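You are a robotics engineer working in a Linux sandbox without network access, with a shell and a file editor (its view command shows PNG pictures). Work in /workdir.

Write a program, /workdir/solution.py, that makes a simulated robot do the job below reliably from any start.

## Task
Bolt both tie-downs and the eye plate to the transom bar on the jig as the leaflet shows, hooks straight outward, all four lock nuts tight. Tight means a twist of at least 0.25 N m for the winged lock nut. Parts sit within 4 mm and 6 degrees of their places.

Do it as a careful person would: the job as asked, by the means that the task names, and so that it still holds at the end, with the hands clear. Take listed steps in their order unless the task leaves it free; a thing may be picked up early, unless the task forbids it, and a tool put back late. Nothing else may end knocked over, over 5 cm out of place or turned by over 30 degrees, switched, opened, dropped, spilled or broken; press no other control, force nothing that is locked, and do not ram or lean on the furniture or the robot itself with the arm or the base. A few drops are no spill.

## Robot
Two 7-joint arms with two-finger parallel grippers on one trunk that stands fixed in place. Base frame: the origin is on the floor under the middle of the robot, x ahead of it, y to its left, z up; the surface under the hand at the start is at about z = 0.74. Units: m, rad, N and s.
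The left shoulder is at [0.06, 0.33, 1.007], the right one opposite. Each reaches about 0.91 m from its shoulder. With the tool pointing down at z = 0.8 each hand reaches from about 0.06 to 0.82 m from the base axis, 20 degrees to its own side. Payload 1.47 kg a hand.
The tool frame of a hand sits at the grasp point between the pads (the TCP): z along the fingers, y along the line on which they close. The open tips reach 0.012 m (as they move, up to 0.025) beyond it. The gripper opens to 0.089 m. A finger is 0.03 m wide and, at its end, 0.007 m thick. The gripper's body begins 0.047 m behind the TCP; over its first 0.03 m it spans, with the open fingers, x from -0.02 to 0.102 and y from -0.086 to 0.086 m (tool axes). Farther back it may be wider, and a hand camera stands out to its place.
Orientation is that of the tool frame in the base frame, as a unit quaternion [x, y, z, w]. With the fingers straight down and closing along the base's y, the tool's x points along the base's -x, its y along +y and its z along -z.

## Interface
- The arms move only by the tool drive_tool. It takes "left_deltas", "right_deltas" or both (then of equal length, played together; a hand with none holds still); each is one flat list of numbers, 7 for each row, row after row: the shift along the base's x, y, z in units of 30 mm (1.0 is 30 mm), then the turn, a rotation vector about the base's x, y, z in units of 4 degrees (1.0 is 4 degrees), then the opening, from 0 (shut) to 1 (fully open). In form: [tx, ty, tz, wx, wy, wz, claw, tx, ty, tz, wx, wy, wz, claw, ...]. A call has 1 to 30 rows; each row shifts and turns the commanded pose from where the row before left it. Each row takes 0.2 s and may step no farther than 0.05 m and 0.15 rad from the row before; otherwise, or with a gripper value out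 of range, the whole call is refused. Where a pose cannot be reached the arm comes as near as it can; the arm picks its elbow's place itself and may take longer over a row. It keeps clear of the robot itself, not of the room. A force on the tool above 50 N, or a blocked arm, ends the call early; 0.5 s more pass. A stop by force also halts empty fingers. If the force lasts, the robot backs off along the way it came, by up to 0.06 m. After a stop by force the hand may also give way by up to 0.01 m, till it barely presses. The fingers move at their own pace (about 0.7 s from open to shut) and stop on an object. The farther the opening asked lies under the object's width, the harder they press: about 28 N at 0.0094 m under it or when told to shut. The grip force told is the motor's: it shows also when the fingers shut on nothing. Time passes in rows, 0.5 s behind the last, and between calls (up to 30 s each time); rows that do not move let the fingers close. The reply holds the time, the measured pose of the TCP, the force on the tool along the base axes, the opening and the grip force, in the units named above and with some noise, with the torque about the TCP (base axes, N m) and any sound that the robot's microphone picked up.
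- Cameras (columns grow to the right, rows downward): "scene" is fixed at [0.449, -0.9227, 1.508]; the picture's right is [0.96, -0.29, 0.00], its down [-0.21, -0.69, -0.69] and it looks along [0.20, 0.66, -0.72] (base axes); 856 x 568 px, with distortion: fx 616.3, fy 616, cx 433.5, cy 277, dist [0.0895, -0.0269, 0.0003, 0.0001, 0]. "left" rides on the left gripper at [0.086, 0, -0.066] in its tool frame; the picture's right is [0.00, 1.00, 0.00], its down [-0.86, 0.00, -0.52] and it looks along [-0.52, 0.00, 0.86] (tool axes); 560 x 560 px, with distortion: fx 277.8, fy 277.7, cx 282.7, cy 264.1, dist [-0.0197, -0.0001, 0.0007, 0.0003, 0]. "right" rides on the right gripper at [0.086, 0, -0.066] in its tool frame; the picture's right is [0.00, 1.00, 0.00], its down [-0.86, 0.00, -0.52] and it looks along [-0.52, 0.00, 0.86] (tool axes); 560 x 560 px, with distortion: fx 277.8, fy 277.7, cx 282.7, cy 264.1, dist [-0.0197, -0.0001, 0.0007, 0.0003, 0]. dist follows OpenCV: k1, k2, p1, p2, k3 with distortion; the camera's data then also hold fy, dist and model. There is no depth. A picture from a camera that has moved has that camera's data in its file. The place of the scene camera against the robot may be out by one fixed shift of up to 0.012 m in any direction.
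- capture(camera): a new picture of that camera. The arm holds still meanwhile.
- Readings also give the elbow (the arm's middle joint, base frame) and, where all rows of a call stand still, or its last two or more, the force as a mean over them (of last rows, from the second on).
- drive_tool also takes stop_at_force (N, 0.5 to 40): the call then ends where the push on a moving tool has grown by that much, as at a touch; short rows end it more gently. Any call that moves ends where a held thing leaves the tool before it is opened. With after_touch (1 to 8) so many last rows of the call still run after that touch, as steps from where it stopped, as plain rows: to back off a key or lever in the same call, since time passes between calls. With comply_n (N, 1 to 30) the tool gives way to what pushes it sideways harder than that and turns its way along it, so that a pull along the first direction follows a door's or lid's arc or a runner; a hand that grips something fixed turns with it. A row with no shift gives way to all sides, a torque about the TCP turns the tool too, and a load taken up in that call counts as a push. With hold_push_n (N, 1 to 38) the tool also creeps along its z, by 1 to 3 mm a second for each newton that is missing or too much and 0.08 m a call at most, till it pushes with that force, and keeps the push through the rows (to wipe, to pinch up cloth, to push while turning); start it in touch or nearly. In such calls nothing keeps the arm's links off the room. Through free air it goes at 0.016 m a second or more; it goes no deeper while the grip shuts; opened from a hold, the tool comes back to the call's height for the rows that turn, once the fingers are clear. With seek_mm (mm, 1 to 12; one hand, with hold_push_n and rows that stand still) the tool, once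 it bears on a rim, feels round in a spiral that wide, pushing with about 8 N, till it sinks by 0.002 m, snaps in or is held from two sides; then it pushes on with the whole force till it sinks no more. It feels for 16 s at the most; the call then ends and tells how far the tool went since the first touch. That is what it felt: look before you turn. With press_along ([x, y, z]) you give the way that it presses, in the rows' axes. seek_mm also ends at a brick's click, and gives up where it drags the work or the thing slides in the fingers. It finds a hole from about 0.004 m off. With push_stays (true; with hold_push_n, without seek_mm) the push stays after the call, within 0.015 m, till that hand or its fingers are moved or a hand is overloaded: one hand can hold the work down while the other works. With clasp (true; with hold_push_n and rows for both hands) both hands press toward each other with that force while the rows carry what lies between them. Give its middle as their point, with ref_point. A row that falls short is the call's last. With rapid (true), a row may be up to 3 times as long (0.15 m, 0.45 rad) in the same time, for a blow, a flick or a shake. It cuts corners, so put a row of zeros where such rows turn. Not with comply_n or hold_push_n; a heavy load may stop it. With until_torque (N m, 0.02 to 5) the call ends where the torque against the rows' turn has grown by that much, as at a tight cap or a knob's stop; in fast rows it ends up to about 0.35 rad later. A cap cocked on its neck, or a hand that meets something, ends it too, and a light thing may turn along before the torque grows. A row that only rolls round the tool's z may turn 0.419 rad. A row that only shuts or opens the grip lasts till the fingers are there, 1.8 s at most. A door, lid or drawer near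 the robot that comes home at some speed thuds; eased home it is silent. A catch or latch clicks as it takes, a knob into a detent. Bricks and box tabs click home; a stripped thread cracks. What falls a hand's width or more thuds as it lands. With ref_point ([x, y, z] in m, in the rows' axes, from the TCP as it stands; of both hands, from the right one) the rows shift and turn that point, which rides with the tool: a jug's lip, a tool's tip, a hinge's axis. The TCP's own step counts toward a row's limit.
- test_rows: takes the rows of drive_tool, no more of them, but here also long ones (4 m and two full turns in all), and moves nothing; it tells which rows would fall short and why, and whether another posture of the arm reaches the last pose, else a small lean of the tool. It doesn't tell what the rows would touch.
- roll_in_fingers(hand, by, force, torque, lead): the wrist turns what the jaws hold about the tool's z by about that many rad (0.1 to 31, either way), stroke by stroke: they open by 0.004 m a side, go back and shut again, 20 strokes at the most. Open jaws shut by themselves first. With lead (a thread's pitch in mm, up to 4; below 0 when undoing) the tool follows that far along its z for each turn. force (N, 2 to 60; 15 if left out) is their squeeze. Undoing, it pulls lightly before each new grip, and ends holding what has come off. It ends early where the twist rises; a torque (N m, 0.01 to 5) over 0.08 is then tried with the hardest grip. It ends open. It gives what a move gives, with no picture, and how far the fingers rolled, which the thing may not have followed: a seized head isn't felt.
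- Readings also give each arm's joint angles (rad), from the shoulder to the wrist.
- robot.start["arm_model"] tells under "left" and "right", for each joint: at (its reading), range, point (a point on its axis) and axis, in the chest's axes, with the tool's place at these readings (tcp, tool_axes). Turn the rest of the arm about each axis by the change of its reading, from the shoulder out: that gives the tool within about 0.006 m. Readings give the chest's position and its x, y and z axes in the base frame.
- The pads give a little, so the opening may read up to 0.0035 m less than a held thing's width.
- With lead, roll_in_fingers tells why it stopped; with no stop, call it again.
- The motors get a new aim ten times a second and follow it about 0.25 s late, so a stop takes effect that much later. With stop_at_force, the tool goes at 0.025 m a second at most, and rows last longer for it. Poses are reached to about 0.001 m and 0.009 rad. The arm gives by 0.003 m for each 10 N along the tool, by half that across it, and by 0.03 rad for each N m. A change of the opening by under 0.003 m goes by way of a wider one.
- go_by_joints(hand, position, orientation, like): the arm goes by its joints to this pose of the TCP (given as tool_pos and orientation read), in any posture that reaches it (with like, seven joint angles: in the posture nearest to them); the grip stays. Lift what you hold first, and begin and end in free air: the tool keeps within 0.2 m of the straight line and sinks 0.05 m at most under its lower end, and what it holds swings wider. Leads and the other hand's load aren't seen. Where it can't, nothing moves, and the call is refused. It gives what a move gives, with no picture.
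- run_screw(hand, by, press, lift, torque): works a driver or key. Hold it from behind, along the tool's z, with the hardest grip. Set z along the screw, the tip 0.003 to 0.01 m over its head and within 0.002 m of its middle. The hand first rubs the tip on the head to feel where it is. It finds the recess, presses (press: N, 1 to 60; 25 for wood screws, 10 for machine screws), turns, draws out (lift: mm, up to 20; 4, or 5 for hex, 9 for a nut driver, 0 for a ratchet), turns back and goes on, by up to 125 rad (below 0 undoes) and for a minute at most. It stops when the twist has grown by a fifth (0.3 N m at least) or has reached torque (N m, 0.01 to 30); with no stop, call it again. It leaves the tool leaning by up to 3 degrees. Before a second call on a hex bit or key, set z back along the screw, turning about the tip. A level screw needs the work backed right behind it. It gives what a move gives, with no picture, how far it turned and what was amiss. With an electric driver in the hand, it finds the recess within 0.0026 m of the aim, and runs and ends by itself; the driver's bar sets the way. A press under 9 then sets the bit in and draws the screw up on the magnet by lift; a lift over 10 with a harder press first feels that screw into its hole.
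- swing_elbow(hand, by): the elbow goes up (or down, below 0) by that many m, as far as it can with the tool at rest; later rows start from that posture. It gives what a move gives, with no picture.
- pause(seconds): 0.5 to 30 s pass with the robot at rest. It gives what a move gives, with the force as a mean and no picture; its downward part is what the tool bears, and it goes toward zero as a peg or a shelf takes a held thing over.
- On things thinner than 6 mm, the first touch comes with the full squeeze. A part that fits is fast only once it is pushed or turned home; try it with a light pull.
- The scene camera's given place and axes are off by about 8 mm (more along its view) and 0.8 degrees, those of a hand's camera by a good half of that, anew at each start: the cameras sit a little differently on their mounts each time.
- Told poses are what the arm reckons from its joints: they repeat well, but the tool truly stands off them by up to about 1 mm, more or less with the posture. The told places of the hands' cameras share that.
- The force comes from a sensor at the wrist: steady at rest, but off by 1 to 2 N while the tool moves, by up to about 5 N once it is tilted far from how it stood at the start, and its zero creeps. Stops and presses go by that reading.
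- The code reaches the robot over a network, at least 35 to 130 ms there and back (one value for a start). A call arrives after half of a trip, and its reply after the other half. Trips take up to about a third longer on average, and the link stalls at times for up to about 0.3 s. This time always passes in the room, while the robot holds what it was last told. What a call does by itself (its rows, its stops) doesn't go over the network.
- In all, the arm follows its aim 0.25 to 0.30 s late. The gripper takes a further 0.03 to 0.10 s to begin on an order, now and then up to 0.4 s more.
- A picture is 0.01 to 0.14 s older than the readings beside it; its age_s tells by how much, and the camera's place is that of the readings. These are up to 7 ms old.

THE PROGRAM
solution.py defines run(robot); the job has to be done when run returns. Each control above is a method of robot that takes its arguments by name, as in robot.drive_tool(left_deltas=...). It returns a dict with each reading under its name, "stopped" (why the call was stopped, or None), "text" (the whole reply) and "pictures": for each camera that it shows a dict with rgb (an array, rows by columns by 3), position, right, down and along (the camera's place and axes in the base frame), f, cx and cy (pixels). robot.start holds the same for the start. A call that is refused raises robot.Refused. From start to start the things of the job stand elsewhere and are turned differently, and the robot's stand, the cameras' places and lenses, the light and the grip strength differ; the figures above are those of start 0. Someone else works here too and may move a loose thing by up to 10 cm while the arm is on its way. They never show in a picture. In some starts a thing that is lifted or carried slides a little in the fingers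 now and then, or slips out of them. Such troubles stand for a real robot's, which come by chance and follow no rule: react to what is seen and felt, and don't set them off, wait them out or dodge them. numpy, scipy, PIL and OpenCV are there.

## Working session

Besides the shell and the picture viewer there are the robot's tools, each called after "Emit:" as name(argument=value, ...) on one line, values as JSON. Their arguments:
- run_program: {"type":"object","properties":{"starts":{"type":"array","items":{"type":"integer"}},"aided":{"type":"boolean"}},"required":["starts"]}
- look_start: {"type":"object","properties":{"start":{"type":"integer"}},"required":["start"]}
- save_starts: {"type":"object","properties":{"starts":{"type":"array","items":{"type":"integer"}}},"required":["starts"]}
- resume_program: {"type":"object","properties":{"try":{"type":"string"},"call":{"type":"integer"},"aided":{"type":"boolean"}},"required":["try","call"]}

Start 0 reads:
time_s: 0.0
left_tool_pos: [0.4836, 0.0844, 1.0078]
left_orientation: [0.0, 1.0, 0.0, 0.0]
left_ft_force: [0.0, 0.0, 0.0]
left_wrist_torque: [0.0, 0.0, 0.0]
left_grip_width: 0.0888
left_grip_force: 0.1
left_joint angles: [0.346, 0.042, 0.183, 1.874, -0.009, 1.225, -2.611]
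left_elbow: [0.117, 0.2989, 1.2981]
right_tool_pos: [0.5751, -0.2996, 1.0164]
right_orientation: [0.001, 1.0, 0.0, 0.0]
right_ft_force: [0.0, 0.0, 0.0]
right_wrist_torque: [0.0, 0.0, 0.0]
right_grip_width: 0.0888
right_grip_force: 0.0
right_joint angles: [2.018, -0.695, -1.55, 1.698, -0.696, 1.485, -2.595]
right_elbow: [0.1881, -0.476, 1.233]
chest position: [0.0, 0.0, 1.0072]
chest axes: [[1.0, -0.0004, 0.0], [0.0004, 1.0, 0.0], [0.0, 0.0, 1.0]]
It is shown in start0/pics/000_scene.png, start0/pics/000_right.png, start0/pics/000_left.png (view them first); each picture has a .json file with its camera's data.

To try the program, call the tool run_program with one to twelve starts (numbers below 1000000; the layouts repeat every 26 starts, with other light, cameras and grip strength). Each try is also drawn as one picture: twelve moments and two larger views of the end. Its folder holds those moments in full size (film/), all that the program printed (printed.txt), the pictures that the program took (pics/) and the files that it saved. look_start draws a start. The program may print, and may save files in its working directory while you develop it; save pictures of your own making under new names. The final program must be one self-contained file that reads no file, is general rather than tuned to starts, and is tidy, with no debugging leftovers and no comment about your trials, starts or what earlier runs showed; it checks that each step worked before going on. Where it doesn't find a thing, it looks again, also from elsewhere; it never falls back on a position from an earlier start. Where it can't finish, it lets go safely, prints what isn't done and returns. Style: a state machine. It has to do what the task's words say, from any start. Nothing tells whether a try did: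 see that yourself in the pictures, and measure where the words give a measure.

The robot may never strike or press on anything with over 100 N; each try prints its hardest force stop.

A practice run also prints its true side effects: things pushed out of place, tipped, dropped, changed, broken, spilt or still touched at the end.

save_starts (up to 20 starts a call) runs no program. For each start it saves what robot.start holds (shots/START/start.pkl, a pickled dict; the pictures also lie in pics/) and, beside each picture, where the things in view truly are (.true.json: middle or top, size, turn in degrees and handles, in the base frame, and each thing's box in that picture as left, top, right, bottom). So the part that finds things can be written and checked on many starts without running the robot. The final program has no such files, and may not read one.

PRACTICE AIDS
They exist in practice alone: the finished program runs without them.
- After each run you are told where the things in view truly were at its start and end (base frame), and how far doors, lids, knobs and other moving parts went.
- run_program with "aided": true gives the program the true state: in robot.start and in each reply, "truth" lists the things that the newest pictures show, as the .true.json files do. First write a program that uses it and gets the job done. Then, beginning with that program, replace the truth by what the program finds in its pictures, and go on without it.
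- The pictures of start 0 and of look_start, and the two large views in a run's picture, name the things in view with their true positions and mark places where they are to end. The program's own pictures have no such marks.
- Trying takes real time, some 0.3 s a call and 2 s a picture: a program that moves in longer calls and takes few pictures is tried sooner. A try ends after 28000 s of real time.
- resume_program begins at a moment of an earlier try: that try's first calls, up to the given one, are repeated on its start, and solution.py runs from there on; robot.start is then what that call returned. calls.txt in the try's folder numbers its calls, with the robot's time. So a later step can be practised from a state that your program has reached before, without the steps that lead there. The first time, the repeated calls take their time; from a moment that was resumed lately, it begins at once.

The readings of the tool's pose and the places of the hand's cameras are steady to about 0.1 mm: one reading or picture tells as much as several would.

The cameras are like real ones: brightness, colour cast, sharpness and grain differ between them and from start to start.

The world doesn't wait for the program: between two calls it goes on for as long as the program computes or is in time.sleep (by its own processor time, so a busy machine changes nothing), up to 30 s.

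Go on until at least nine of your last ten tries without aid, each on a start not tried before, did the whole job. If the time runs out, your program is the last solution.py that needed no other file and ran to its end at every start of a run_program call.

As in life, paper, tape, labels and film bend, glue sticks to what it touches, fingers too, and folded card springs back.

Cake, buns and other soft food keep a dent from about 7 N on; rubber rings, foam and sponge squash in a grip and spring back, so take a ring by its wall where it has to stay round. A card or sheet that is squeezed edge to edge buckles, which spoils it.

```bash
cd /workdir; ls -laR . | head -50; cat start0/pics/*.json; nproc; free -g; python3 -c "import cv2, scipy, numpy; print(cv2.__version__, scipy.__version__, numpy.__version__)"
```

```text
.:
total 16
drwxr-xr-x  4 agent agent 4096 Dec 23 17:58 .
drwxr-xr-x 22 root  root  4096 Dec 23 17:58 ..
drwxr-xr-x  2 agent agent 4096 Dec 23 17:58 pics
drwxr-xr-x  3 agent agent 4096 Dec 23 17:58 start0

./pics:
total 8
drwxr-xr-x 2 agent agent 4096 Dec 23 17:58 .
drwxr-xr-x 4 agent agent 4096 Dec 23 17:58 ..

./start0:
total 12
drwxr-xr-x 3 agent agent 4096 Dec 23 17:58 .
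drwxr-xr-x 4 agent agent 4096 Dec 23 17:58 ..
drwxr-xr-x 2 agent agent 4096 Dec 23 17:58 pics

./start0/pics:
total 1356
drwxr-xr-x 2 agent agent   4096 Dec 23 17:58 .
drwxr-xr-x 3 agent agent   4096 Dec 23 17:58 ..
-rw-r--r-- 1 agent agent    276 Jan  1  1970 000_left.json
-rw-r--r-- 1 agent agent 446231 Jan  1  1970 000_left.png
-rw-r--r-- 1 agent agent    276 Jan  1  1970 000_right.json
-rw-r--r-- 1 agent agent 340538 Jan  1  1970 000_right.png
-rw-r--r-- 1 agent agent    273 Jan  1  1970 000_scene.json
-rw-r--r-- 1 agent agent 577527 Jan  1  1970 000_scene.png
{"position": [0.3965, 0.0853, 1.0735], "right": [0.0006, 1.0, -0.0003], "down": [0.8553, -0.0003, 0.5181], "along": [0.5181, -0.0005, -0.8553], "f": 277.8, "cx": 282.7, "cy": 264.1, "fy": 277.7, "dist": [-0.0197, -0.0001, 0.0007, 0.0003, 0], "model": "radial", "age_s": 0.046}{"position": [0.4889, -0.2994, 1.0829], "right": [0.0015, 1.0, -0.0002], "down": [0.8553, -0.0011, 0.5181], "along": [0.5181, -0.001, -0.8553], "f": 277.8, "cx": 282.7, "cy": 264.1, "fy": 277.7, "dist": [-0.0197, -0.0001, 0.0007, 0.0003, 0], "model": "radial", "age_s": 0.028}{"position": [0.449, -0.9227, 1.508], "right": [0.956, -0.2932, 0.0], "down": [-0.2113, -0.6888, -0.6934], "along": [0.2033, 0.663, -0.7205], "f": 616.3, "cx": 433.5, "cy": 277.0, "fy": 616.0, "dist": [0.0895, -0.0269, 0.0003, 0.0001, 0], "model": "radial", "age_s": 0.024}2
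               total        used        free      shared  buff/cache   available
Mem:               3           0           3           0           0           3
Swap:              0           0           0
4.12.0 1.16.1 2.3.5
```

View /workdir/start0/pics/000_scene.png

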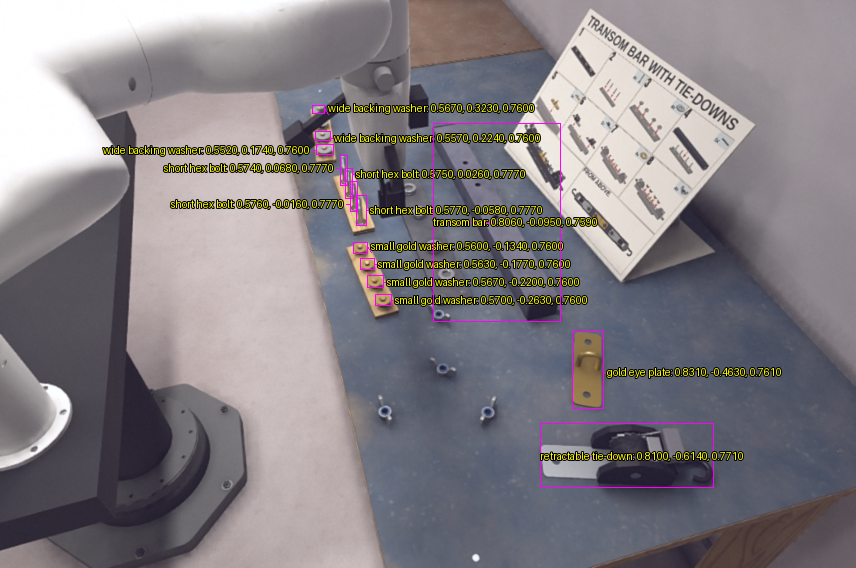

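View /workdir/start0/pics/000_right.png

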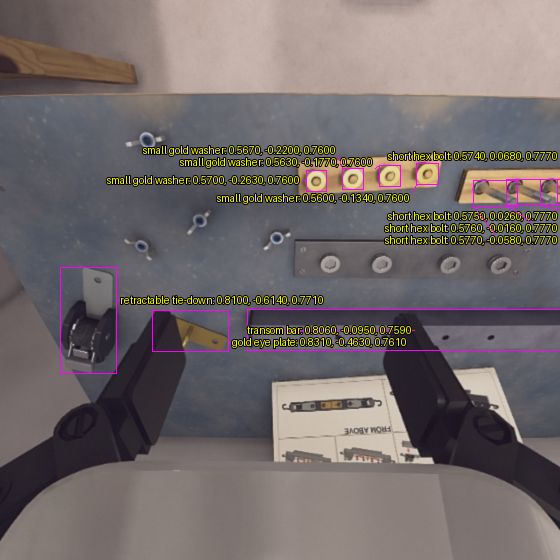

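View /workdir/start0/pics/000_left.png

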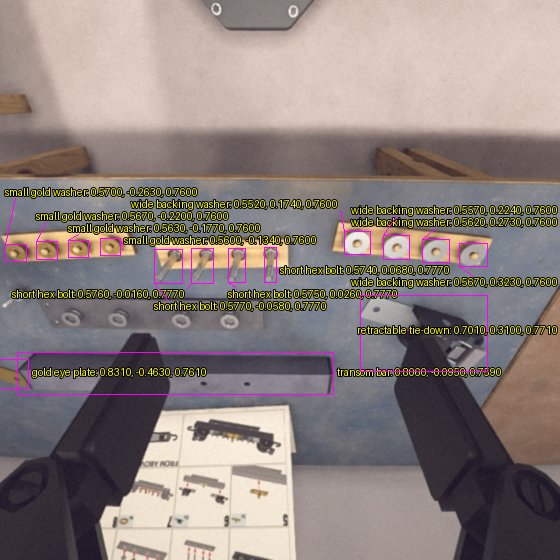

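Emit:
save_starts(starts=[0,1,2,3,4,5,6,7,8,9,10,11,12])

```text
shots/0: start.pkl, pics/000_scene.true.json, pics/000_right.true.json, pics/000_left.true.json
shots/1: start.pkl, pics/000_scene.true.json, pics/000_right.true.json, pics/000_left.true.json
shots/2: start.pkl, pics/000_scene.true.json, pics/000_right.true.json, pics/000_left.true.json
shots/3: start.pkl, pics/000_scene.true.json, pics/000_right.true.json, pics/000_left.true.json
shots/4: start.pkl, pics/000_scene.true.json, pics/000_right.true.json, pics/000_left.true.json
shots/5: start.pkl, pics/000_scene.true.json, pics/000_right.true.json, pics/000_left.true.json
shots/6: start.pkl, pics/000_scene.true.json, pics/000_right.true.json, pics/000_left.true.json
shots/7: start.pkl, pics/000_scene.true.json, pics/000_right.true.json, pics/000_left.true.json
shots/8: start.pkl, pics/000_scene.true.json, pics/000_right.true.json, pics/000_left.true.json
shots/9: start.pkl, pics/000_scene.true.json, pics/000_right.true.json, pics/000_left.true.json
shots/10: start.pkl, pics/000_scene.true.json, pics/000_right.true.json, pics/000_left.true.json
shots/11: start.pkl, pics/000_scene.true.json, pics/000_right.true.json, pics/000_left.true.json
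shots/12: start.pkl, pics/000_scene.true.json, pics/000_right.true.json, pics/000_left.true.json
```

```bash
cd /workdir; ls -R shots/0; cat shots/0/pics/000_scene.true.json; echo; cat shots/0/pics/000_right.true.json; echo; python3 -c "
import pickle
s=pickle.load(open('shots/0/start.pkl','rb'))
for k,v in s.items():
    if k=='pictures':
        for c,p in v.items(): print(c,{a:(b if a!='rgb' else b.shape) for a,b in p.items()})
    else: print(k,v)
"
```

```text
shots/0:
pics
start.pkl

shots/0/pics:
000_left.json
000_left.png
000_left.true.json
000_right.json
000_right.png
000_right.true.json
000_scene.json
000_scene.png
000_scene.true.json
{"time_s": 0.0, "things": [{"name": "short hex bolt", "centre": [0.574, 0.068, 0.777], "size": [0.014, 0.016, 0.063], "yaw": -88.0, "tilt": 0, "foot_top_z": [0.746, 0.809], "box": [340, 155, 347, 185]}, {"name": "wide backing washer", "centre": [0.567, 0.323, 0.76], "size": [0.03, 0.032, 0.002], "yaw": -96.0, "tilt": 0, "foot_top_z": [0.759, 0.761], "box": [312, 105, 324, 113]}, {"name": "small gold washer", "centre": [0.56, -0.134, 0.76], "size": [0.023, 0.024, 0.002], "yaw": -86.0, "tilt": 0, "foot_top_z": [0.759, 0.761], "box": [353, 242, 367, 253]}, {"name": "short hex bolt", "centre": [0.575, 0.026, 0.777], "size": [0.014, 0.016, 0.063], "yaw": -88.0, "tilt": 0, "foot_top_z": [0.746, 0.809], "box": [345, 168, 352, 198]}, {"name": "wide backing washer", "centre": [0.562, 0.273, 0.76], "size": [0.03, 0.032, 0.002], "yaw": -96.0, "tilt": 0, "foot_top_z": [0.759, 0.761]}, {"name": "small gold washer", "centre": [0.563, -0.177, 0.76], "size": [0.023, 0.024, 0.002], "yaw": -86.0, "tilt": 0, "foot_top_z": [0.759, 0.761], "box": [360, 258, 374, 269]}, {"name": "short hex bolt", "centre": [0.576, -0.016, 0.777], "size": [0.014, 0.016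, 0.063], "yaw": -88.0, "tilt": 0, "foot_top_z": [0.746, 0.809], "box": [350, 181, 357, 211]}, {"name": "wide backing washer", "centre": [0.557, 0.224, 0.76], "size": [0.03, 0.032, 0.002], "yaw": -96.0, "tilt": 0, "foot_top_z": [0.759, 0.761], "box": [315, 131, 330, 140]}, {"name": "small gold washer", "centre": [0.567, -0.22, 0.76], "size": [0.023, 0.024, 0.002], "yaw": -86.0, "tilt": 0, "foot_top_z": [0.759, 0.761], "box": [367, 275, 383, 287]}, {"name": "short hex bolt", "centre": [0.577, -0.058, 0.777], "size": [0.014, 0.016, 0.063], "yaw": -88.0, "tilt": 0, "foot_top_z": [0.746, 0.809], "box": [356, 195, 366, 225]}, {"name": "wide backing washer", "centre": [0.552, 0.174, 0.76], "size": [0.03, 0.032, 0.002], "yaw": -96.0, "tilt": 0, "foot_top_z": [0.759, 0.761], "box": [316, 144, 333, 154]}, {"name": "small gold washer", "centre": [0.57, -0.263, 0.76], "size": [0.023, 0.024, 0.002], "yaw": -86.0, "tilt": 0, "foot_top_z": [0.759, 0.761], "box": [375, 294, 391, 305]}, {"name": "transom bar", "centre": [0.806, -0.095, 0.759], "size": [0.52, 0.05, 0.038], "yaw": -90.0, "tilt": 0, "foot_top_z": [0.74, 0.778], "box": [433, 123, 560, 321]}, {"name": "gold eye plate", "centre": [0.831, -0.463, 0.761], "size": [0.132, 0.04, 0.041], "yaw": 62.0, "tilt": 0, "foot_top_z": [0.74, 0.781], "box": [572, 331, 603, 408]}, {"name": "retractable tie-down", "centre": [0.701, 0.31, 0.771], "size": [0.216, 0.056, 0.062], "yaw": 71.0, "tilt": 0, "foot_top_z": [0.74, 0.802]}, {"name": "retractable tie-down", "centre": [0.81, -0.614, 0.771], "size": [0.216, 0.056, 0.062], "yaw": -18.0, "tilt": 0, "foot_top_z": [0.74, 0.802], "box": [540, 423, 713, 487]}]}
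{"time_s": 0.0, "things": [{"name": "short hex bolt", "centre": [0.574, 0.068, 0.777], "size": [0.014, 0.016, 0.063], "yaw": -88.0, "tilt": 0, "foot_top_z": [0.746, 0.809], "box": [572, 179, 587, 192]}, {"name": "wide backing washer", "centre": [0.567, 0.323, 0.76], "size": [0.03, 0.032, 0.002], "yaw": -96.0, "tilt": 0, "foot_top_z": [0.759, 0.761]}, {"name": "small gold washer", "centre": [0.56, -0.134, 0.76], "size": [0.023, 0.024, 0.002], "yaw": -86.0, "tilt": 0, "foot_top_z": [0.759, 0.761], "box": [416, 163, 438, 184]}, {"name": "short hex bolt", "centre": [0.575, 0.026, 0.777], "size": [0.014, 0.016, 0.063], "yaw": -88.0, "tilt": 0, "foot_top_z": [0.746, 0.809], "box": [540, 179, 588, 205]}, {"name": "wide backing washer", "centre": [0.562, 0.273, 0.76], "size": [0.03, 0.032, 0.002], "yaw": -96.0, "tilt": 0, "foot_top_z": [0.759, 0.761]}, {"name": "small gold washer", "centre": [0.563, -0.177, 0.76], "size": [0.023, 0.024, 0.002], "yaw": -86.0, "tilt": 0, "foot_top_z": [0.759, 0.761], "box": [379, 165, 400, 186]}, {"name": "short hex bolt", "centre": [0.576, -0.016, 0.777], "size": [0.014, 0.016, 0.063], "yaw": -88.0, "tilt": 0, "foot_top_z": [0.746, 0.809], "box": [506, 179, 557, 205]}, {"name": "wide backing washer", "centre": [0.557, 0.224, 0.76], "size": [0.03, 0.032, 0.002], "yaw": -96.0, "tilt": 0, "foot_top_z": [0.759, 0.761]}, {"name": "small gold washer", "centre": [0.567, -0.22, 0.76], "size": [0.023, 0.024, 0.002], "yaw": -86.0, "tilt": 0, "foot_top_z": [0.759, 0.761], "box": [342, 168, 363, 189]}, {"name": "short hex bolt", "centre": [0.577, -0.058, 0.777], "size": [0.014, 0.016, 0.063], "yaw": -88.0, "tilt": 0, "foot_top_z": [0.746, 0.809], "box": [473, 180, 517, 206]}, {"name": "wide backing washer", "centre": [0.552, 0.174, 0.76], "size": [0.03, 0.032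, 0.002], "yaw": -96.0, "tilt": 0, "foot_top_z": [0.759, 0.761]}, {"name": "small gold washer", "centre": [0.57, -0.263, 0.76], "size": [0.023, 0.024, 0.002], "yaw": -86.0, "tilt": 0, "foot_top_z": [0.759, 0.761], "box": [306, 170, 326, 191]}, {"name": "transom bar", "centre": [0.806, -0.095, 0.759], "size": [0.52, 0.05, 0.038], "yaw": -90.0, "tilt": 0, "foot_top_z": [0.74, 0.778], "box": [247, 309, 585, 350]}, {"name": "gold eye plate", "centre": [0.831, -0.463, 0.761], "size": [0.132, 0.04, 0.041], "yaw": 62.0, "tilt": 0, "foot_top_z": [0.74, 0.781], "box": [152, 310, 228, 351]}, {"name": "retractable tie-down", "centre": [0.701, 0.31, 0.771], "size": [0.216, 0.056, 0.062], "yaw": 71.0, "tilt": 0, "foot_top_z": [0.74, 0.802]}, {"name": "retractable tie-down", "centre": [0.81, -0.614, 0.771], "size": [0.216, 0.056, 0.062], "yaw": -18.0, "tilt": 0, "foot_top_z": [0.74, 0.802], "box": [60, 267, 116, 373]}]}
stopped None
text time_s: 0.0
left_tool_pos: [0.4836, 0.0844, 1.0078]
left_orientation: [0.0, 1.0, 0.0, 0.0]
left_ft_force: [0.0, 0.0, 0.0]
left_wrist_torque: [0.0, 0.0, 0.0]
left_grip_width: 0.0888
left_grip_force: 0.1
left_joint angles: [0.346, 0.042, 0.183, 1.874, -0.009, 1.225, -2.611]
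left_elbow: [0.117, 0.2989, 1.2981]
right_tool_pos: [0.5751, -0.2996, 1.0164]
right_orientation: [0.001, 1.0, 0.0, 0.0]
right_ft_force: [0.0, 0.0, 0.0]
right_wrist_torque: [0.0, 0.0, 0.0]
right_grip_width: 0.0888
right_grip_force: 0.0
right_joint angles: [2.018, -0.695, -1.55, 1.698, -0.696, 1.485, -2.595]
right_elbow: [0.1881, -0.476, 1.233]
chest position: [0.0, 0.0, 1.0072]
chest axes: [[1.0, -0.0004, 0.0], [0.0004, 1.0, 0.0], [0.0, 0.0, 1.0]]
time_s 0.0
left_tool_pos [0.4836, 0.0844, 1.0078]
left_orientation [0.0, 1.0, 0.0, 0.0]
left_ft_force [0.0, 0.0, 0.0]
left_wrist_torque [0.0, 0.0, 0.0]
left_grip_width 0.0888
left_grip_force 0.1
left_joint angles [0.346, 0.042, 0.183, 1.874, -0.009, 1.225, -2.611]
left_elbow [0.117, 0.2989, 1.2981]
right_tool_pos [0.5751, -0.2996, 1.0164]
right_orientation [0.001, 1.0, 0.0, 0.0]
right_ft_force [0.0, 0.0, 0.0]
right_wrist_torque [0.0, 0.0, 0.0]
right_grip_width 0.0888
right_grip_force 0.0
right_joint angles [2.018, -0.695, -1.55, 1.698, -0.696, 1.485, -2.595]
right_elbow [0.1881, -0.476, 1.233]
chest position [0.0, 0.0, 1.0072]
chest axes [[1.0, -0.0004, 0.0], [0.0004, 1.0, 0.0], [0.0, 0.0, 1.0]]
scene {'position': array([ 0.449 , -0.9227,  1.508 ]), 'right': array([ 0.956 , -0.2932,  0.    ]), 'down': array([-0.2113, -0.6888, -0.6934]), 'along': array([ 0.2033,  0.663 , -0.7205]), 'f': 616.3, 'cx': 433.5, 'cy': 277.0, 'fy': 616.0, 'dist': array([ 0.0895, -0.0269,  0.0003,  0.0001,  0.    ]), 'model': 'radial', 'age_s': 0.024, 'rgb': (568, 856, 3)}
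right {'position': array([ 0.4889, -0.2994,  1.0829]), 'right': array([ 1.5e-03,  1.0e+00, -2.0e-04]), 'down': array([ 0.8553, -0.0011,  0.5181]), 'along': array([ 0.5181, -0.001 , -0.8553]), 'f': 277.8, 'cx': 282.7, 'cy': 264.1, 'fy': 277.7, 'dist': array([-0.0197, -0.0001,  0.0007,  0.0003,  0.    ]), 'model': 'radial', 'age_s': 0.028, 'rgb': (560, 560, 3)}
left {'position': array([0.3965, 0.0853, 1.0735]), 'right': array([ 6.e-04,  1.e+00, -3.e-04]), 'down': array([ 8.553e-01, -3.000e-04,  5.181e-01]), 'along': array([ 5.181e-01, -5.000e-04, -8.553e-01]), 'f': 277.8, 'cx': 282.7, 'cy': 264.1, 'fy': 277.7, 'dist': array([-0.0197, -0.0001,  0.0007,  0.0003,  0.    ]), 'model': 'radial', 'age_s': 0.046, 'rgb': (560, 560, 3)}
arm_model {'left': {'at': [0.34523, 0.04276, 0.18309, 1.87396, -0.00838, 1.22522, -2.61084], 'range': [[-3.05433, 3.05433], [-2.02458, 2.05949], [-3.05433, 3.05433], [-0.05236, 3.15905], [-3.05433, 3.05433], [-1.65806, 3.10669], [-3.05433, 3.05433]], 'point': [[0.06, 0.33, 0.0], [0.06, 0.33, 0.0], [0.0718, 0.3258, 0.2927], [0.1171, 0.2993, 0.2905], [0.4179, 0.1234, 0.2476], [0.4179, 0.1234, 0.2476], [0.4835, 0.0849, 0.1506]], 'axis': [[0.0, 0.0, -1.0], [0.3384, 0.941, 0.0], [-0.0402, 0.0144, -0.9991], [0.504, 0.8637, -0.0078], [-0.8114, 0.4765, 0.3383], [0.5064, 0.8623, 0.0001], [-0.0004, 0.0001, 1.0]], 'slides': [False, False, False, False, False, False, False], 'tcp': [0.4835, 0.0849, 0.0008], 'tool_axes': [[-1.0, 0.0003, -0.0004], [0.0003, 1.0, -0.0001], [0.0004, -0.0001, -1.0]]}, 'right': {'at': [2.01778, -0.69412, -1.55038, 1.69855, -0.69726, 1.48528, -2.59565], 'range': [[-3.05433, 3.05433], [-2.02458, 2.05949], [-3.05433, 3.05433], [-0.05236, 3.15905], [-3.05433, 3.05433], [-1.65806, 3.10669], [-3.05433, 3.05433]], 'point': [[0.06, -0.33, 0.0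], [0.06, -0.33, 0.0], [0.141, -0.499, 0.2252], [0.188, -0.4756, 0.2259], [0.51, -0.3387, 0.256], [0.51, -0.3387, 0.256], [0.575, -0.2994, 0.1591]], 'axis': [[0.0, 0.0, 1.0], [-0.9018, -0.4322, 0.0], [0.2765, -0.5768, 0.7687], [-0.3506, 0.6842, 0.6395], [0.8523, 0.5161, -0.0849], [-0.518, 0.8554, -0.0003], [0.0006, 0.0, -1.0]], 'slides': [False, False, False, False, False, False, False], 'tcp': [0.5751, -0.2994, 0.0093], 'tool_axes': [[-1.0, 0.0014, -0.0006], [0.0014, 1.0, 0.0], [0.0006, 0.0, -1.0]]}}
```

View /workdir/shots/0/pics/000_scene.png

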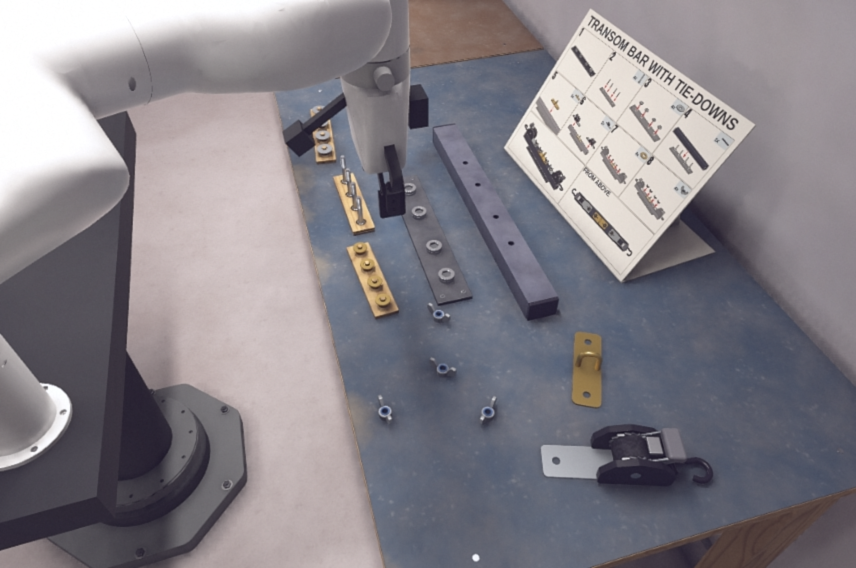

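Emit:
save_starts(starts=[13,14,15,16,17,18,19,20,21,22,23,24,25])

```text
shots/13: start.pkl, pics/000_scene.true.json, pics/000_right.true.json, pics/000_left.true.json
shots/14: start.pkl, pics/000_scene.true.json, pics/000_right.true.json, pics/000_left.true.json
shots/15: start.pkl, pics/000_scene.true.json, pics/000_right.true.json, pics/000_left.true.json
shots/16: start.pkl, pics/000_scene.true.json, pics/000_right.true.json, pics/000_left.true.json
shots/17: start.pkl, pics/000_scene.true.json, pics/000_right.true.json, pics/000_left.true.json
shots/18: start.pkl, pics/000_scene.true.json, pics/000_right.true.json, pics/000_left.true.json
shots/19: start.pkl, pics/000_scene.true.json, pics/000_right.true.json, pics/000_left.true.json
shots/20: start.pkl, pics/000_scene.true.json, pics/000_right.true.json, pics/000_left.true.json
shots/21: start.pkl, pics/000_scene.true.json, pics/000_right.true.json, pics/000_left.true.json
shots/22: start.pkl, pics/000_scene.true.json, pics/000_right.true.json, pics/000_left.true.json
shots/23: start.pkl, pics/000_scene.true.json, pics/000_right.true.json, pics/000_left.true.json
shots/24: start.pkl, pics/000_scene.true.json, pics/000_right.true.json, pics/000_left.true.json
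shots/25: start.pkl, pics/000_scene.true.json, pics/000_right.true.json, pics/000_left.true.json
```

```bash
cd /workdir; mkdir -p view; cat > mont.py <<'E'
import sys, cv2, numpy as np
def mont(files, out, cols=3, scale=1.0, labels=None):
    ims=[cv2.imread(f) if isinstance(f,str) else f for f in files]
    ims=[cv2.resize(i,None,fx=scale,fy=scale,interpolation=cv2.INTER_AREA if scale<1 else cv2.INTER_CUBIC) for i in ims]
    h=max(i.shape[0] for i in ims); w=max(i.shape[1] for i in ims)
    rows=(len(ims)+cols-1)//cols
    M=np.zeros((rows*h,cols*w,3),np.uint8)
    for k,i in enumerate(ims):
        if labels: cv2.putText(i,str(labels[k]),(5,20),0,0.6,(0,255,255),2)
        M[k//cols*h:k//cols*h+i.shape[0],k%cols*w:k%cols*w+i.shape[1]]=i
    cv2.imwrite(out,M)
if __name__=='__main__':
    out=sys.argv[1]; cols=int(sys.argv[2]); sc=float(sys.argv[3]); f=sys.argv[4:]
    mont(f,out,cols,sc,[x.split('/')[-1][:-4] for x in f])
E
python3 -c "
from mont import mont
mont([f'shots/{i}/pics/000_scene.png' for i in range(1,13)],'view/a.png',3,0.75,list(range(1,13)))
"
```

```text
(no output)
```

View /workdir/view/a.png

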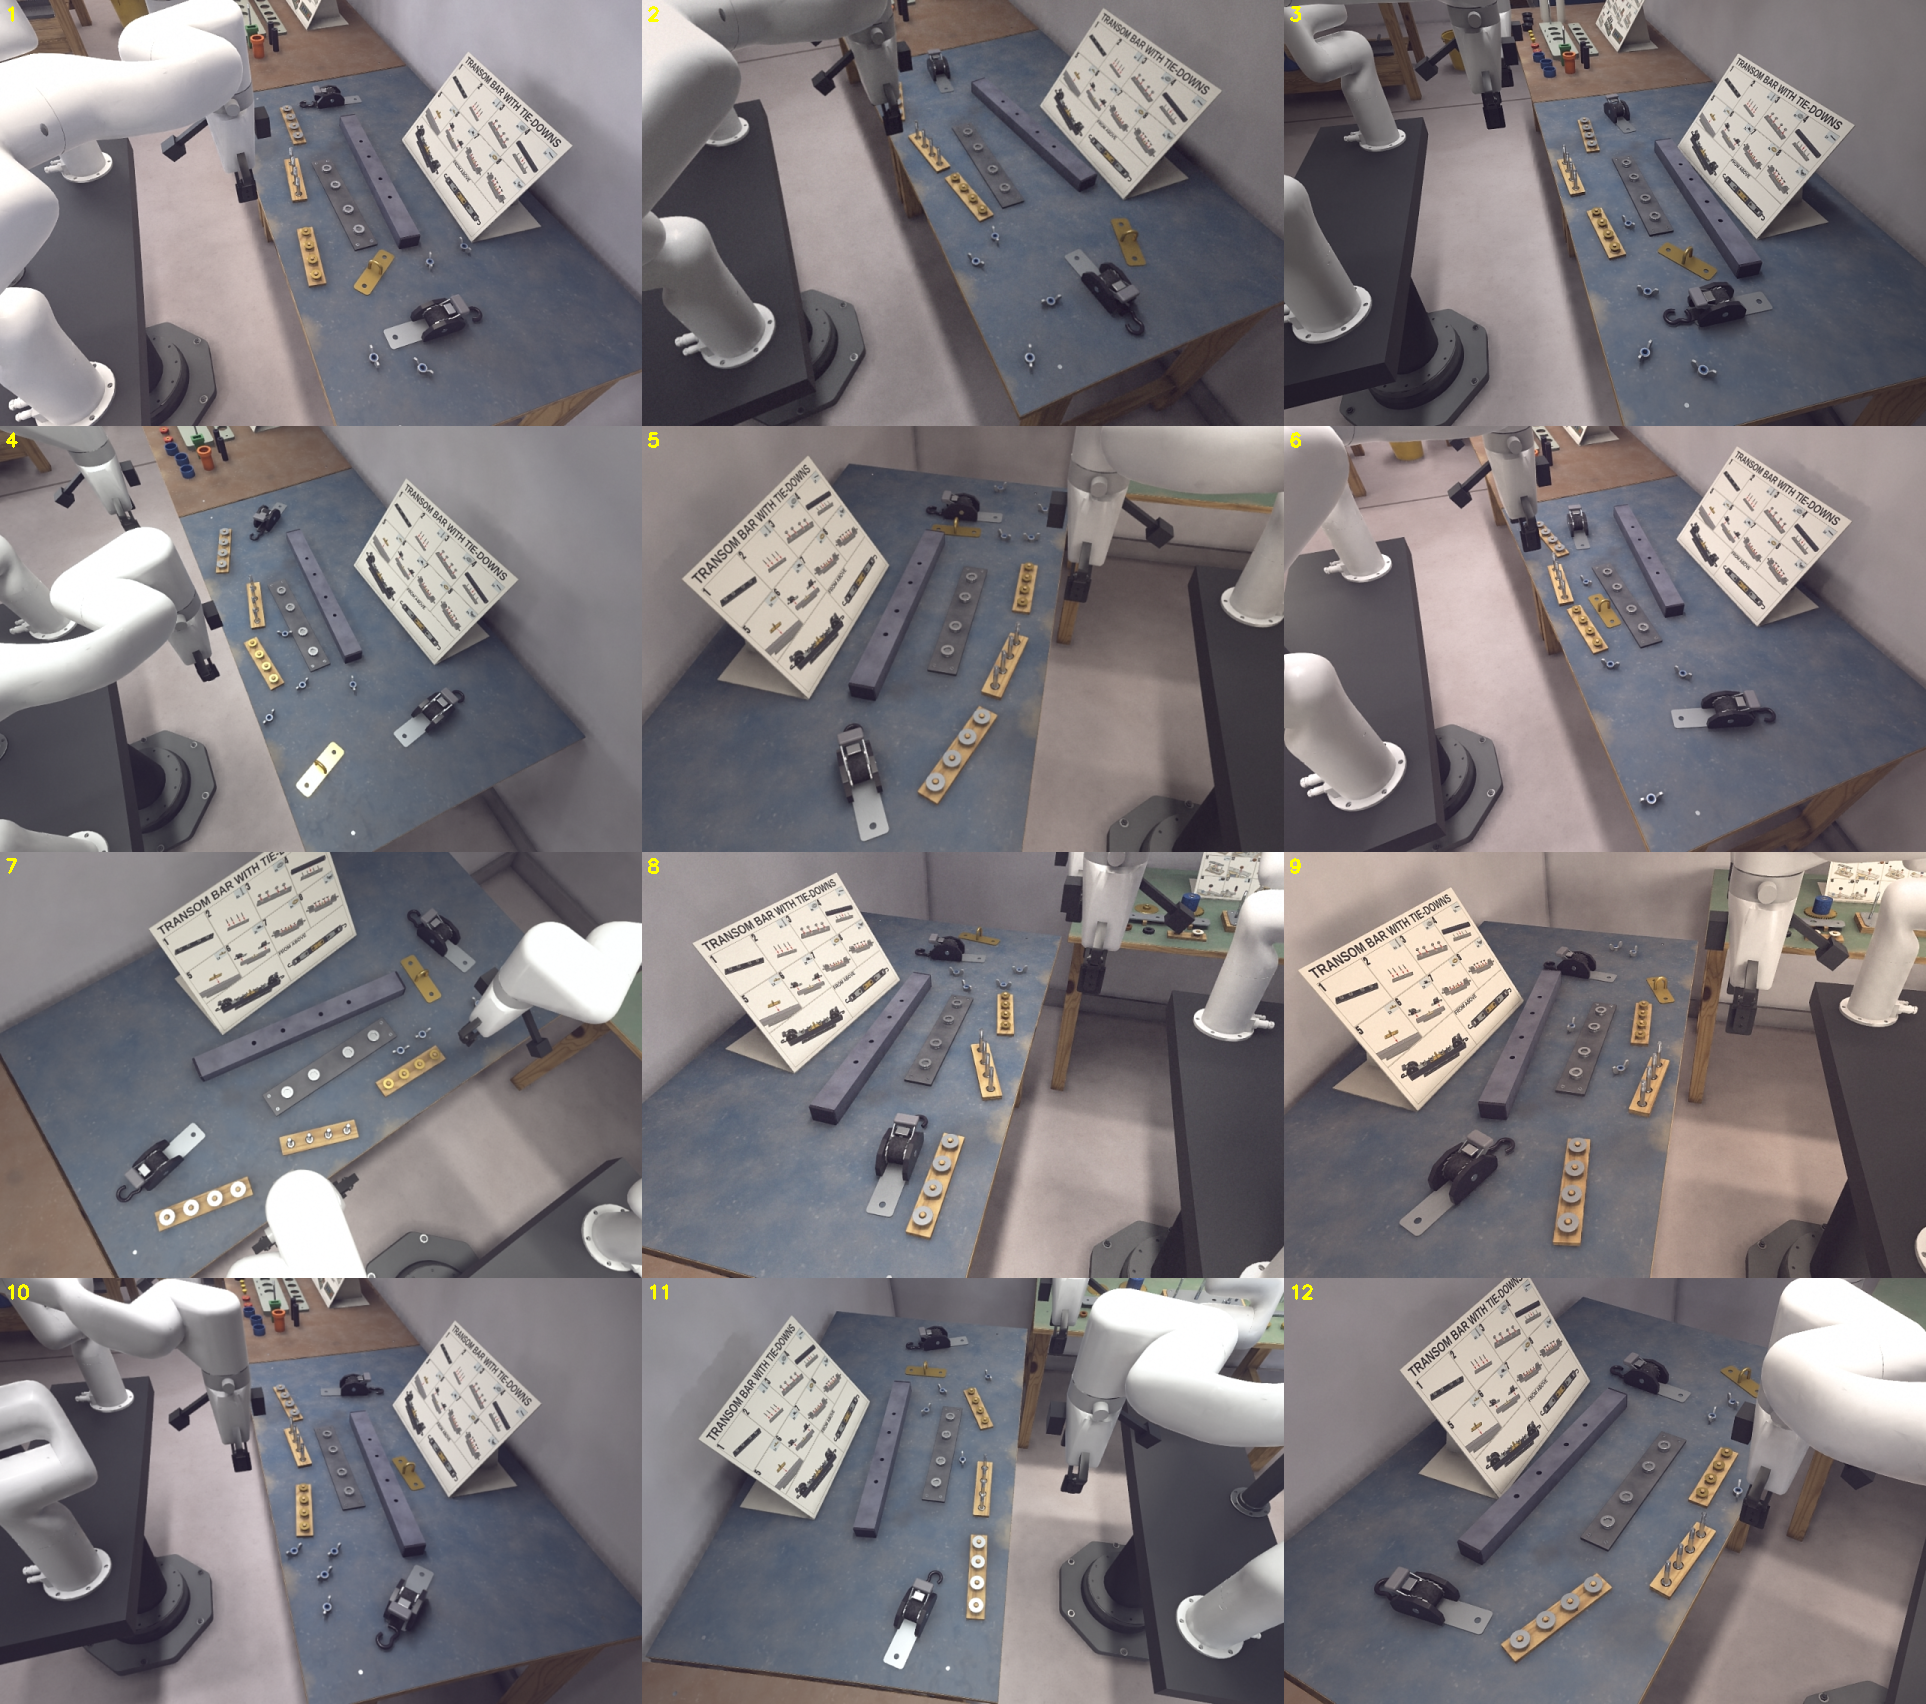

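```bash
cd /workdir; python3 -c "
import json,pickle,numpy as np
for i in range(26):
    T={}
    for c in ['scene','left','right']:
        for t in json.load(open(f'shots/{i}/pics/000_{c}.true.json'))['things']:
            T[(t['name'],tuple(t['centre']))]=t
    s=pickle.load(open(f'shots/{i}/start.pkl','rb'))
    o=f'{i:2d} '
    for n,a in [('transom bar','bar'),('gold eye plate','eye'),('retractable tie-down','td')]:
        for k,t in T.items():
            if k[0]==n: o+=f\"{a}({t['centre'][0]:.2f},{t['centre'][1]:.2f},{t['yaw']:.0f}) \"
    for n,a in [('short hex bolt','B'),('wide backing washer','W'),('small gold washer','G')]:
        L=[t for k,t in T.items() if k[0]==n]
        if L:
            c=np.mean([t['centre'] for t in L],0); o+=f\"{a}{len(L)}({c[0]:.2f},{c[1]:.2f},{c[2]:.3f},{L[0]['yaw']:.0f}) \"
    print(o, set(k[0] for k in T)-{'transom bar','gold eye plate','retractable tie-down','short hex bolt','wide backing washer','small gold washer'})
    print('      L',np.round(s['left_tool_pos'],2),'R',np.round(s['right_tool_pos'],2),'ch',s['chest position'],'cam',np.round(s['pictures']['scene']['position'],2), s['pictures']['left']['f'], s['pictures']['left']['rgb'].shape)
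"; python3 -c "
from mont import mont
mont([f'shots/{i}/pics/000_scene.png' for i in range(13,26)],'view/a.png',4,0.56,list(range(13,26)))
"
```

```text
 0 bar(0.81,-0.10,-90) eye(0.83,-0.46,62) td(0.70,0.31,71) td(0.81,-0.61,-18) B4(0.58,0.00,0.777,-88) W4(0.56,0.25,0.760,-96) G4(0.56,-0.20,0.760,-86)  set()
      L [0.48 0.08 1.01] R [ 0.58 -0.3   1.02] ch [0.0, 0.0, 1.0072] cam [ 0.45 -0.92  1.51] 277.8 (560, 560, 3)
 1 bar(0.80,0.04,-94) eye(0.68,-0.25,-143) td(0.81,0.44,175) td(0.74,-0.41,0) B4(0.59,0.10,0.777,-98) W4(0.66,0.35,0.760,-93) G4(0.55,-0.17,0.760,-97)  set()
      L [0.37 0.12 1.07] R [ 0.42 -0.2   1.06] ch [0.0001, 0.0001, 1.0071] cam [ 0.37 -0.76  1.57] 277.8 (560, 560, 3)
 2 bar(0.84,0.00,98) eye(0.87,-0.43,-109) td(0.72,0.39,85) td(0.75,-0.52,-84) B4(0.56,0.03,0.777,-81) W4(0.55,0.29,0.760,-104) G4(0.59,-0.17,0.760,-81)  set()
      L [0.45 0.12 0.98] R [ 0.43 -0.18  1.04] ch [0.0, -0.0002, 1.007] cam [ 0.32 -0.84  1.52] 277.8 (560, 560, 3)
 3 bar(0.86,-0.19,-90) eye(0.76,-0.38,125) td(0.79,0.30,98) td(0.76,-0.52,180) B4(0.57,-0.00,0.777,-88) W4(0.67,0.20,0.760,-94) G4(0.61,-0.25,0.760,-85)  set()
      L [0.45 0.12 0.99] R [ 0.41 -0.21  1.06] ch [-0.0, 0.0001, 1.0071] cam [ 0.43 -0.97  1.44] 277.8 (560, 560, 3)
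 4 bar(0.79,0.11,86) eye(0.58,-0.37,24) td(0.76,0.48,-139) td(0.88,-0.37,12) B4(0.60,0.14,0.777,-104) W4(0.58,0.41,0.760,-110) G4(0.55,-0.05,0.760,-83)  set()
      L [0.39 0.25 1.06] R [ 0.44 -0.15  1.03] ch [0.0001, -0.0, 1.0071] cam [ 0.51 -0.58  1.64] 277.8 (560, 560, 3)
 5 bar(0.81,-0.16,89) eye(0.77,-0.48,4) td(0.76,0.25,-57) td(0.77,-0.56,4) B4(0.56,-0.04,0.777,-100) W4(0.61,0.17,0.760,-109) G4(0.56,-0.29,0.760,-89)  set()
      L [0.46 0.02 1.05] R [ 0.44 -0.29  0.99] ch [0.0, 0.0001, 1.0069] cam [0.49 0.63 1.54] 277.8 (560, 560, 3)
 6 bar(0.82,0.09,82) eye(0.62,-0.08,94) td(0.68,0.31,80) td(0.74,-0.47,-17) B4(0.55,0.06,0.777,-96) W4(0.58,0.29,0.760,-81) G4(0.56,-0.13,0.760,-86)  set()
      L [0.47 0.23 1.01] R [ 0.44 -0.15  1.07] ch [0.0002, -0.0002, 1.0071] cam [ 0.32 -0.81  1.49] 277.8 (560, 560, 3)
 7 bar(0.80,-0.06,-99) eye(0.74,-0.38,-6) td(0.71,0.36,101) td(0.81,-0.48,9) B4(0.56,0.05,0.777,-111) W4(0.59,0.33,0.760,-104) G4(0.57,-0.21,0.760,-92)  set()
      L [0.43 0.16 1.05] R [ 0.53 -0.3   0.98] ch [-0.0, 0.0, 1.007] cam [0.41 0.16 1.86] 277.8 (560, 560, 3)
 8 bar(0.81,-0.06,-91) eye(0.73,-0.62,-9) td(0.65,0.25,-87) td(0.79,-0.49,7) B4(0.56,-0.02,0.777,-67) W4(0.57,0.27,0.760,-89) G4(0.56,-0.24,0.760,-78)  set()
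      L [0.38 0.08 1.07] R [ 0.43 -0.28  1.01] ch [-0.0, -0.0002, 1.007] cam [0.4  0.69 1.42] 277.8 (560, 560, 3)
 9 bar(0.82,-0.06,-86) eye(0.56,-0.34,-66) td(0.80,0.34,-113) td(0.79,-0.39,-8) B4(0.53,0.05,0.777,-97) W4(0.62,0.32,0.760,-81) G4(0.58,-0.17,0.760,-85)  set()
      L [0.41 0.22 1.05] R [ 0.42 -0.2   1.07] ch [0.0001, 0.0, 1.0069] cam [0.47 0.81 1.41] 277.8 (560, 560, 3)
10 bar(0.79,-0.19,-92) eye(0.86,-0.19,-86) td(0.83,0.23,-11) td(0.71,-0.57,-135) B4(0.59,-0.02,0.777,-86) W4(0.60,0.20,0.760,-82) G4(0.56,-0.26,0.760,-100)  set()
      L [0.38 0.09 1.08] R [ 0.43 -0.31  1.01] ch [0.0, 0.0001, 1.0068] cam [ 0.44 -0.94  1.55] 277.8 (560, 560, 3)
11 bar(0.84,-0.03,-88) eye(0.80,-0.39,-179) td(0.67,0.39,-104) td(0.79,-0.53,21) B4(0.56,0.05,0.777,-87) W4(0.55,0.29,0.760,-86) G4(0.61,-0.24,0.760,-65)  set()
      L [0.41 0.22 1.09] R [ 0.43 -0.16  1.07] ch [0.0001, -0.0002, 1.0073] cam [0.53 0.65 1.63] 277.8 (560, 560, 3)
12 bar(0.85,0.08,-91) eye(0.63,-0.40,152) td(0.86,0.45,10) td(0.82,-0.28,-2) B4(0.53,0.16,0.777,-94) W4(0.66,0.36,0.760,-109) G4(0.56,-0.06,0.760,-89)  set()
      L [0.41 0.21 1.02] R [ 0.45 -0.11  1.  ] ch [0.0, 0.0002, 1.0068] cam [0.34 0.75 1.58] 277.8 (560, 560, 3)
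13 bar(0.84,-0.04,-77) eye(0.59,-0.46,64) td(0.77,0.39,-96) td(0.81,-0.46,-34) B4(0.64,0.06,0.777,-72) W4(0.67,0.27,0.760,-102) G4(0.64,-0.20,0.760,-96)  set()
      L [0.45 0.12 1.05] R [ 0.43 -0.16  1.05] ch [-0.0, 0.0001, 1.007] cam [0.41 0.74 1.5 ] 277.8 (560, 560, 3)
14 bar(0.83,-0.09,-98) eye(0.60,-0.33,14) td(0.75,0.34,-106) td(0.73,-0.42,1) B4(0.57,0.11,0.777,-109) W4(0.58,0.32,0.760,-85) G4(0.55,-0.11,0.760,-111)  set()
      L [0.38 0.1  1.09] R [ 0.61 -0.27  1.  ] ch [-0.0, -0.0001, 1.0069] cam [0.42 0.76 1.42] 277.8 (560, 560, 3)
15 bar(0.85,-0.14,-89) eye(0.76,-0.38,-104) td(0.78,0.28,-36) td(0.75,-0.51,1) B4(0.66,-0.03,0.777,-87) W4(0.60,0.21,0.760,-104) G4(0.61,-0.28,0.760,-111)  set()
      L [0.39 0.05 1.08] R [ 0.41 -0.32  1.05] ch [0.0002, -0.0002, 1.007] cam [ 0.53 -1.3   1.58] 277.8 (560, 560, 3)
16 bar(0.79,0.02,104) eye(0.79,-0.29,-10) td(0.74,0.42,69) td(0.67,-0.44,-89) B4(0.58,0.13,0.777,-77) W4(0.59,0.40,0.760,-105) G4(0.56,-0.11,0.760,-87)  set()
      L [0.41 0.22 1.07] R [ 0.44 -0.13  1.05] ch [0.0001, 0.0, 1.0072] cam [0.46 0.79 1.51] 277.8 (560, 560, 3)
17 bar(0.84,-0.06,-88) eye(0.76,-0.39,94) td(0.72,0.28,-105) td(0.72,-0.59,-78) B4(0.55,0.00,0.777,-71) W4(0.59,0.24,0.760,-107) G4(0.53,-0.19,0.760,-85)  set()
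      L [0.44 0.16 1.06] R [ 0.41 -0.21  1.09] ch [-0.0002, 0.0001, 1.0071] cam [0.43 0.61 1.57] 277.8 (560, 560, 3)
18 bar(0.81,-0.07,-90) eye(0.74,-0.19,-90) td(0.89,0.37,109) td(0.84,-0.50,-20) B4(0.54,0.06,0.777,-96) W4(0.67,0.32,0.760,-75) G4(0.60,-0.25,0.760,-75)  set()
      L [0.44 0.13 1.04] R [ 0.42 -0.18  1.06] ch [0.0001, -0.0, 1.0069] cam [ 0.35 -0.79  1.6 ] 277.8 (560, 560, 3)
19 bar(0.81,-0.06,-97) eye(0.59,-0.33,-4) td(0.79,0.39,-102) td(0.82,-0.41,9) B4(0.56,0.05,0.777,-93) W4(0.55,0.27,0.760,-96) G4(0.56,-0.14,0.760,-83)  set()
      L [0.36 0.14 1.08] R [ 0.54 -0.26  0.99] ch [0.0, -0.0, 1.0071] cam [0.42 0.67 1.62] 277.8 (560, 560, 3)
20 bar(0.80,0.11,-70) eye(0.56,-0.27,63) td(0.82,0.51,158) td(0.84,-0.34,128) B4(0.57,0.16,0.777,-95) W4(0.60,0.37,0.760,-110) G4(0.57,-0.06,0.760,-101)  set()
      L [0.56 0.35 0.99] R [ 0.43 -0.17  0.99] ch [-0.0001, 0.0, 1.007] cam [ 0.44 -0.81  1.43] 277.8 (560, 560, 3)
21 bar(0.83,-0.03,-99) eye(0.82,-0.33,-2) td(0.71,0.40,-108) td(0.77,-0.48,-71) B4(0.60,0.09,0.777,-88) W4(0.59,0.30,0.760,-101) G4(0.67,-0.10,0.760,-90)  set()
      L [0.41 0.22 1.07] R [ 0.44 -0.14  1.05] ch [0.0001, -0.0, 1.0069] cam [0.52 0.64 1.65] 277.8 (560, 560, 3)
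22 bar(0.79,-0.17,-94) eye(0.88,-0.28,-95) td(0.71,0.30,72) td(0.74,-0.49,2) B4(0.58,0.06,0.777,-88) W4(0.57,0.31,0.760,-110) G4(0.59,-0.16,0.760,-102)  set()
      L [0.43 0.17 1.04] R [ 0.41 -0.21  1.07] ch [0.0002, -0.0001, 1.0071] cam [0.43 0.44 1.71] 277.8 (560, 560, 3)
23 bar(0.84,-0.09,-95) eye(0.92,-0.45,9) td(0.79,0.31,103) td(0.84,-0.62,-16) B4(0.54,0.02,0.777,-83) W4(0.64,0.20,0.760,-78) G4(0.57,-0.27,0.760,-92)  set()
      L [0.43 0.16 1.02] R [ 0.44 -0.25  1.09] ch [0.0001, 0.0, 1.007] cam [ 0.12 -1.2   1.62] 277.8 (560, 560, 3)
24 bar(0.91,-0.18,-93) eye(0.71,-0.46,-158) td(0.76,0.23,65) td(0.78,-0.63,36) B4(0.57,-0.06,0.777,-92) W4(0.65,0.08,0.760,-86) G4(0.59,-0.25,0.760,-104)  set()
      L [0.46 0.08 1.01] R [ 0.38 -0.26  1.09] ch [0.0002, -0.0, 1.007] cam [ 0.43 -1.31  1.62] 277.8 (560, 560, 3)
25 bar(0.84,-0.09,-97) eye(0.70,-0.34,-49) td(0.69,0.24,-102) td(0.71,-0.48,19) B4(0.55,0.04,0.777,-105) W4(0.59,0.28,0.760,-93) G4(0.60,-0.22,0.760,-99)  set()
      L [0.45 0.12 1.05] R [ 0.39 -0.24  1.09] ch [-0.0001, -0.0001, 1.007] cam [ 0.3  -0.76  1.51] 277.8 (560, 560, 3)
```

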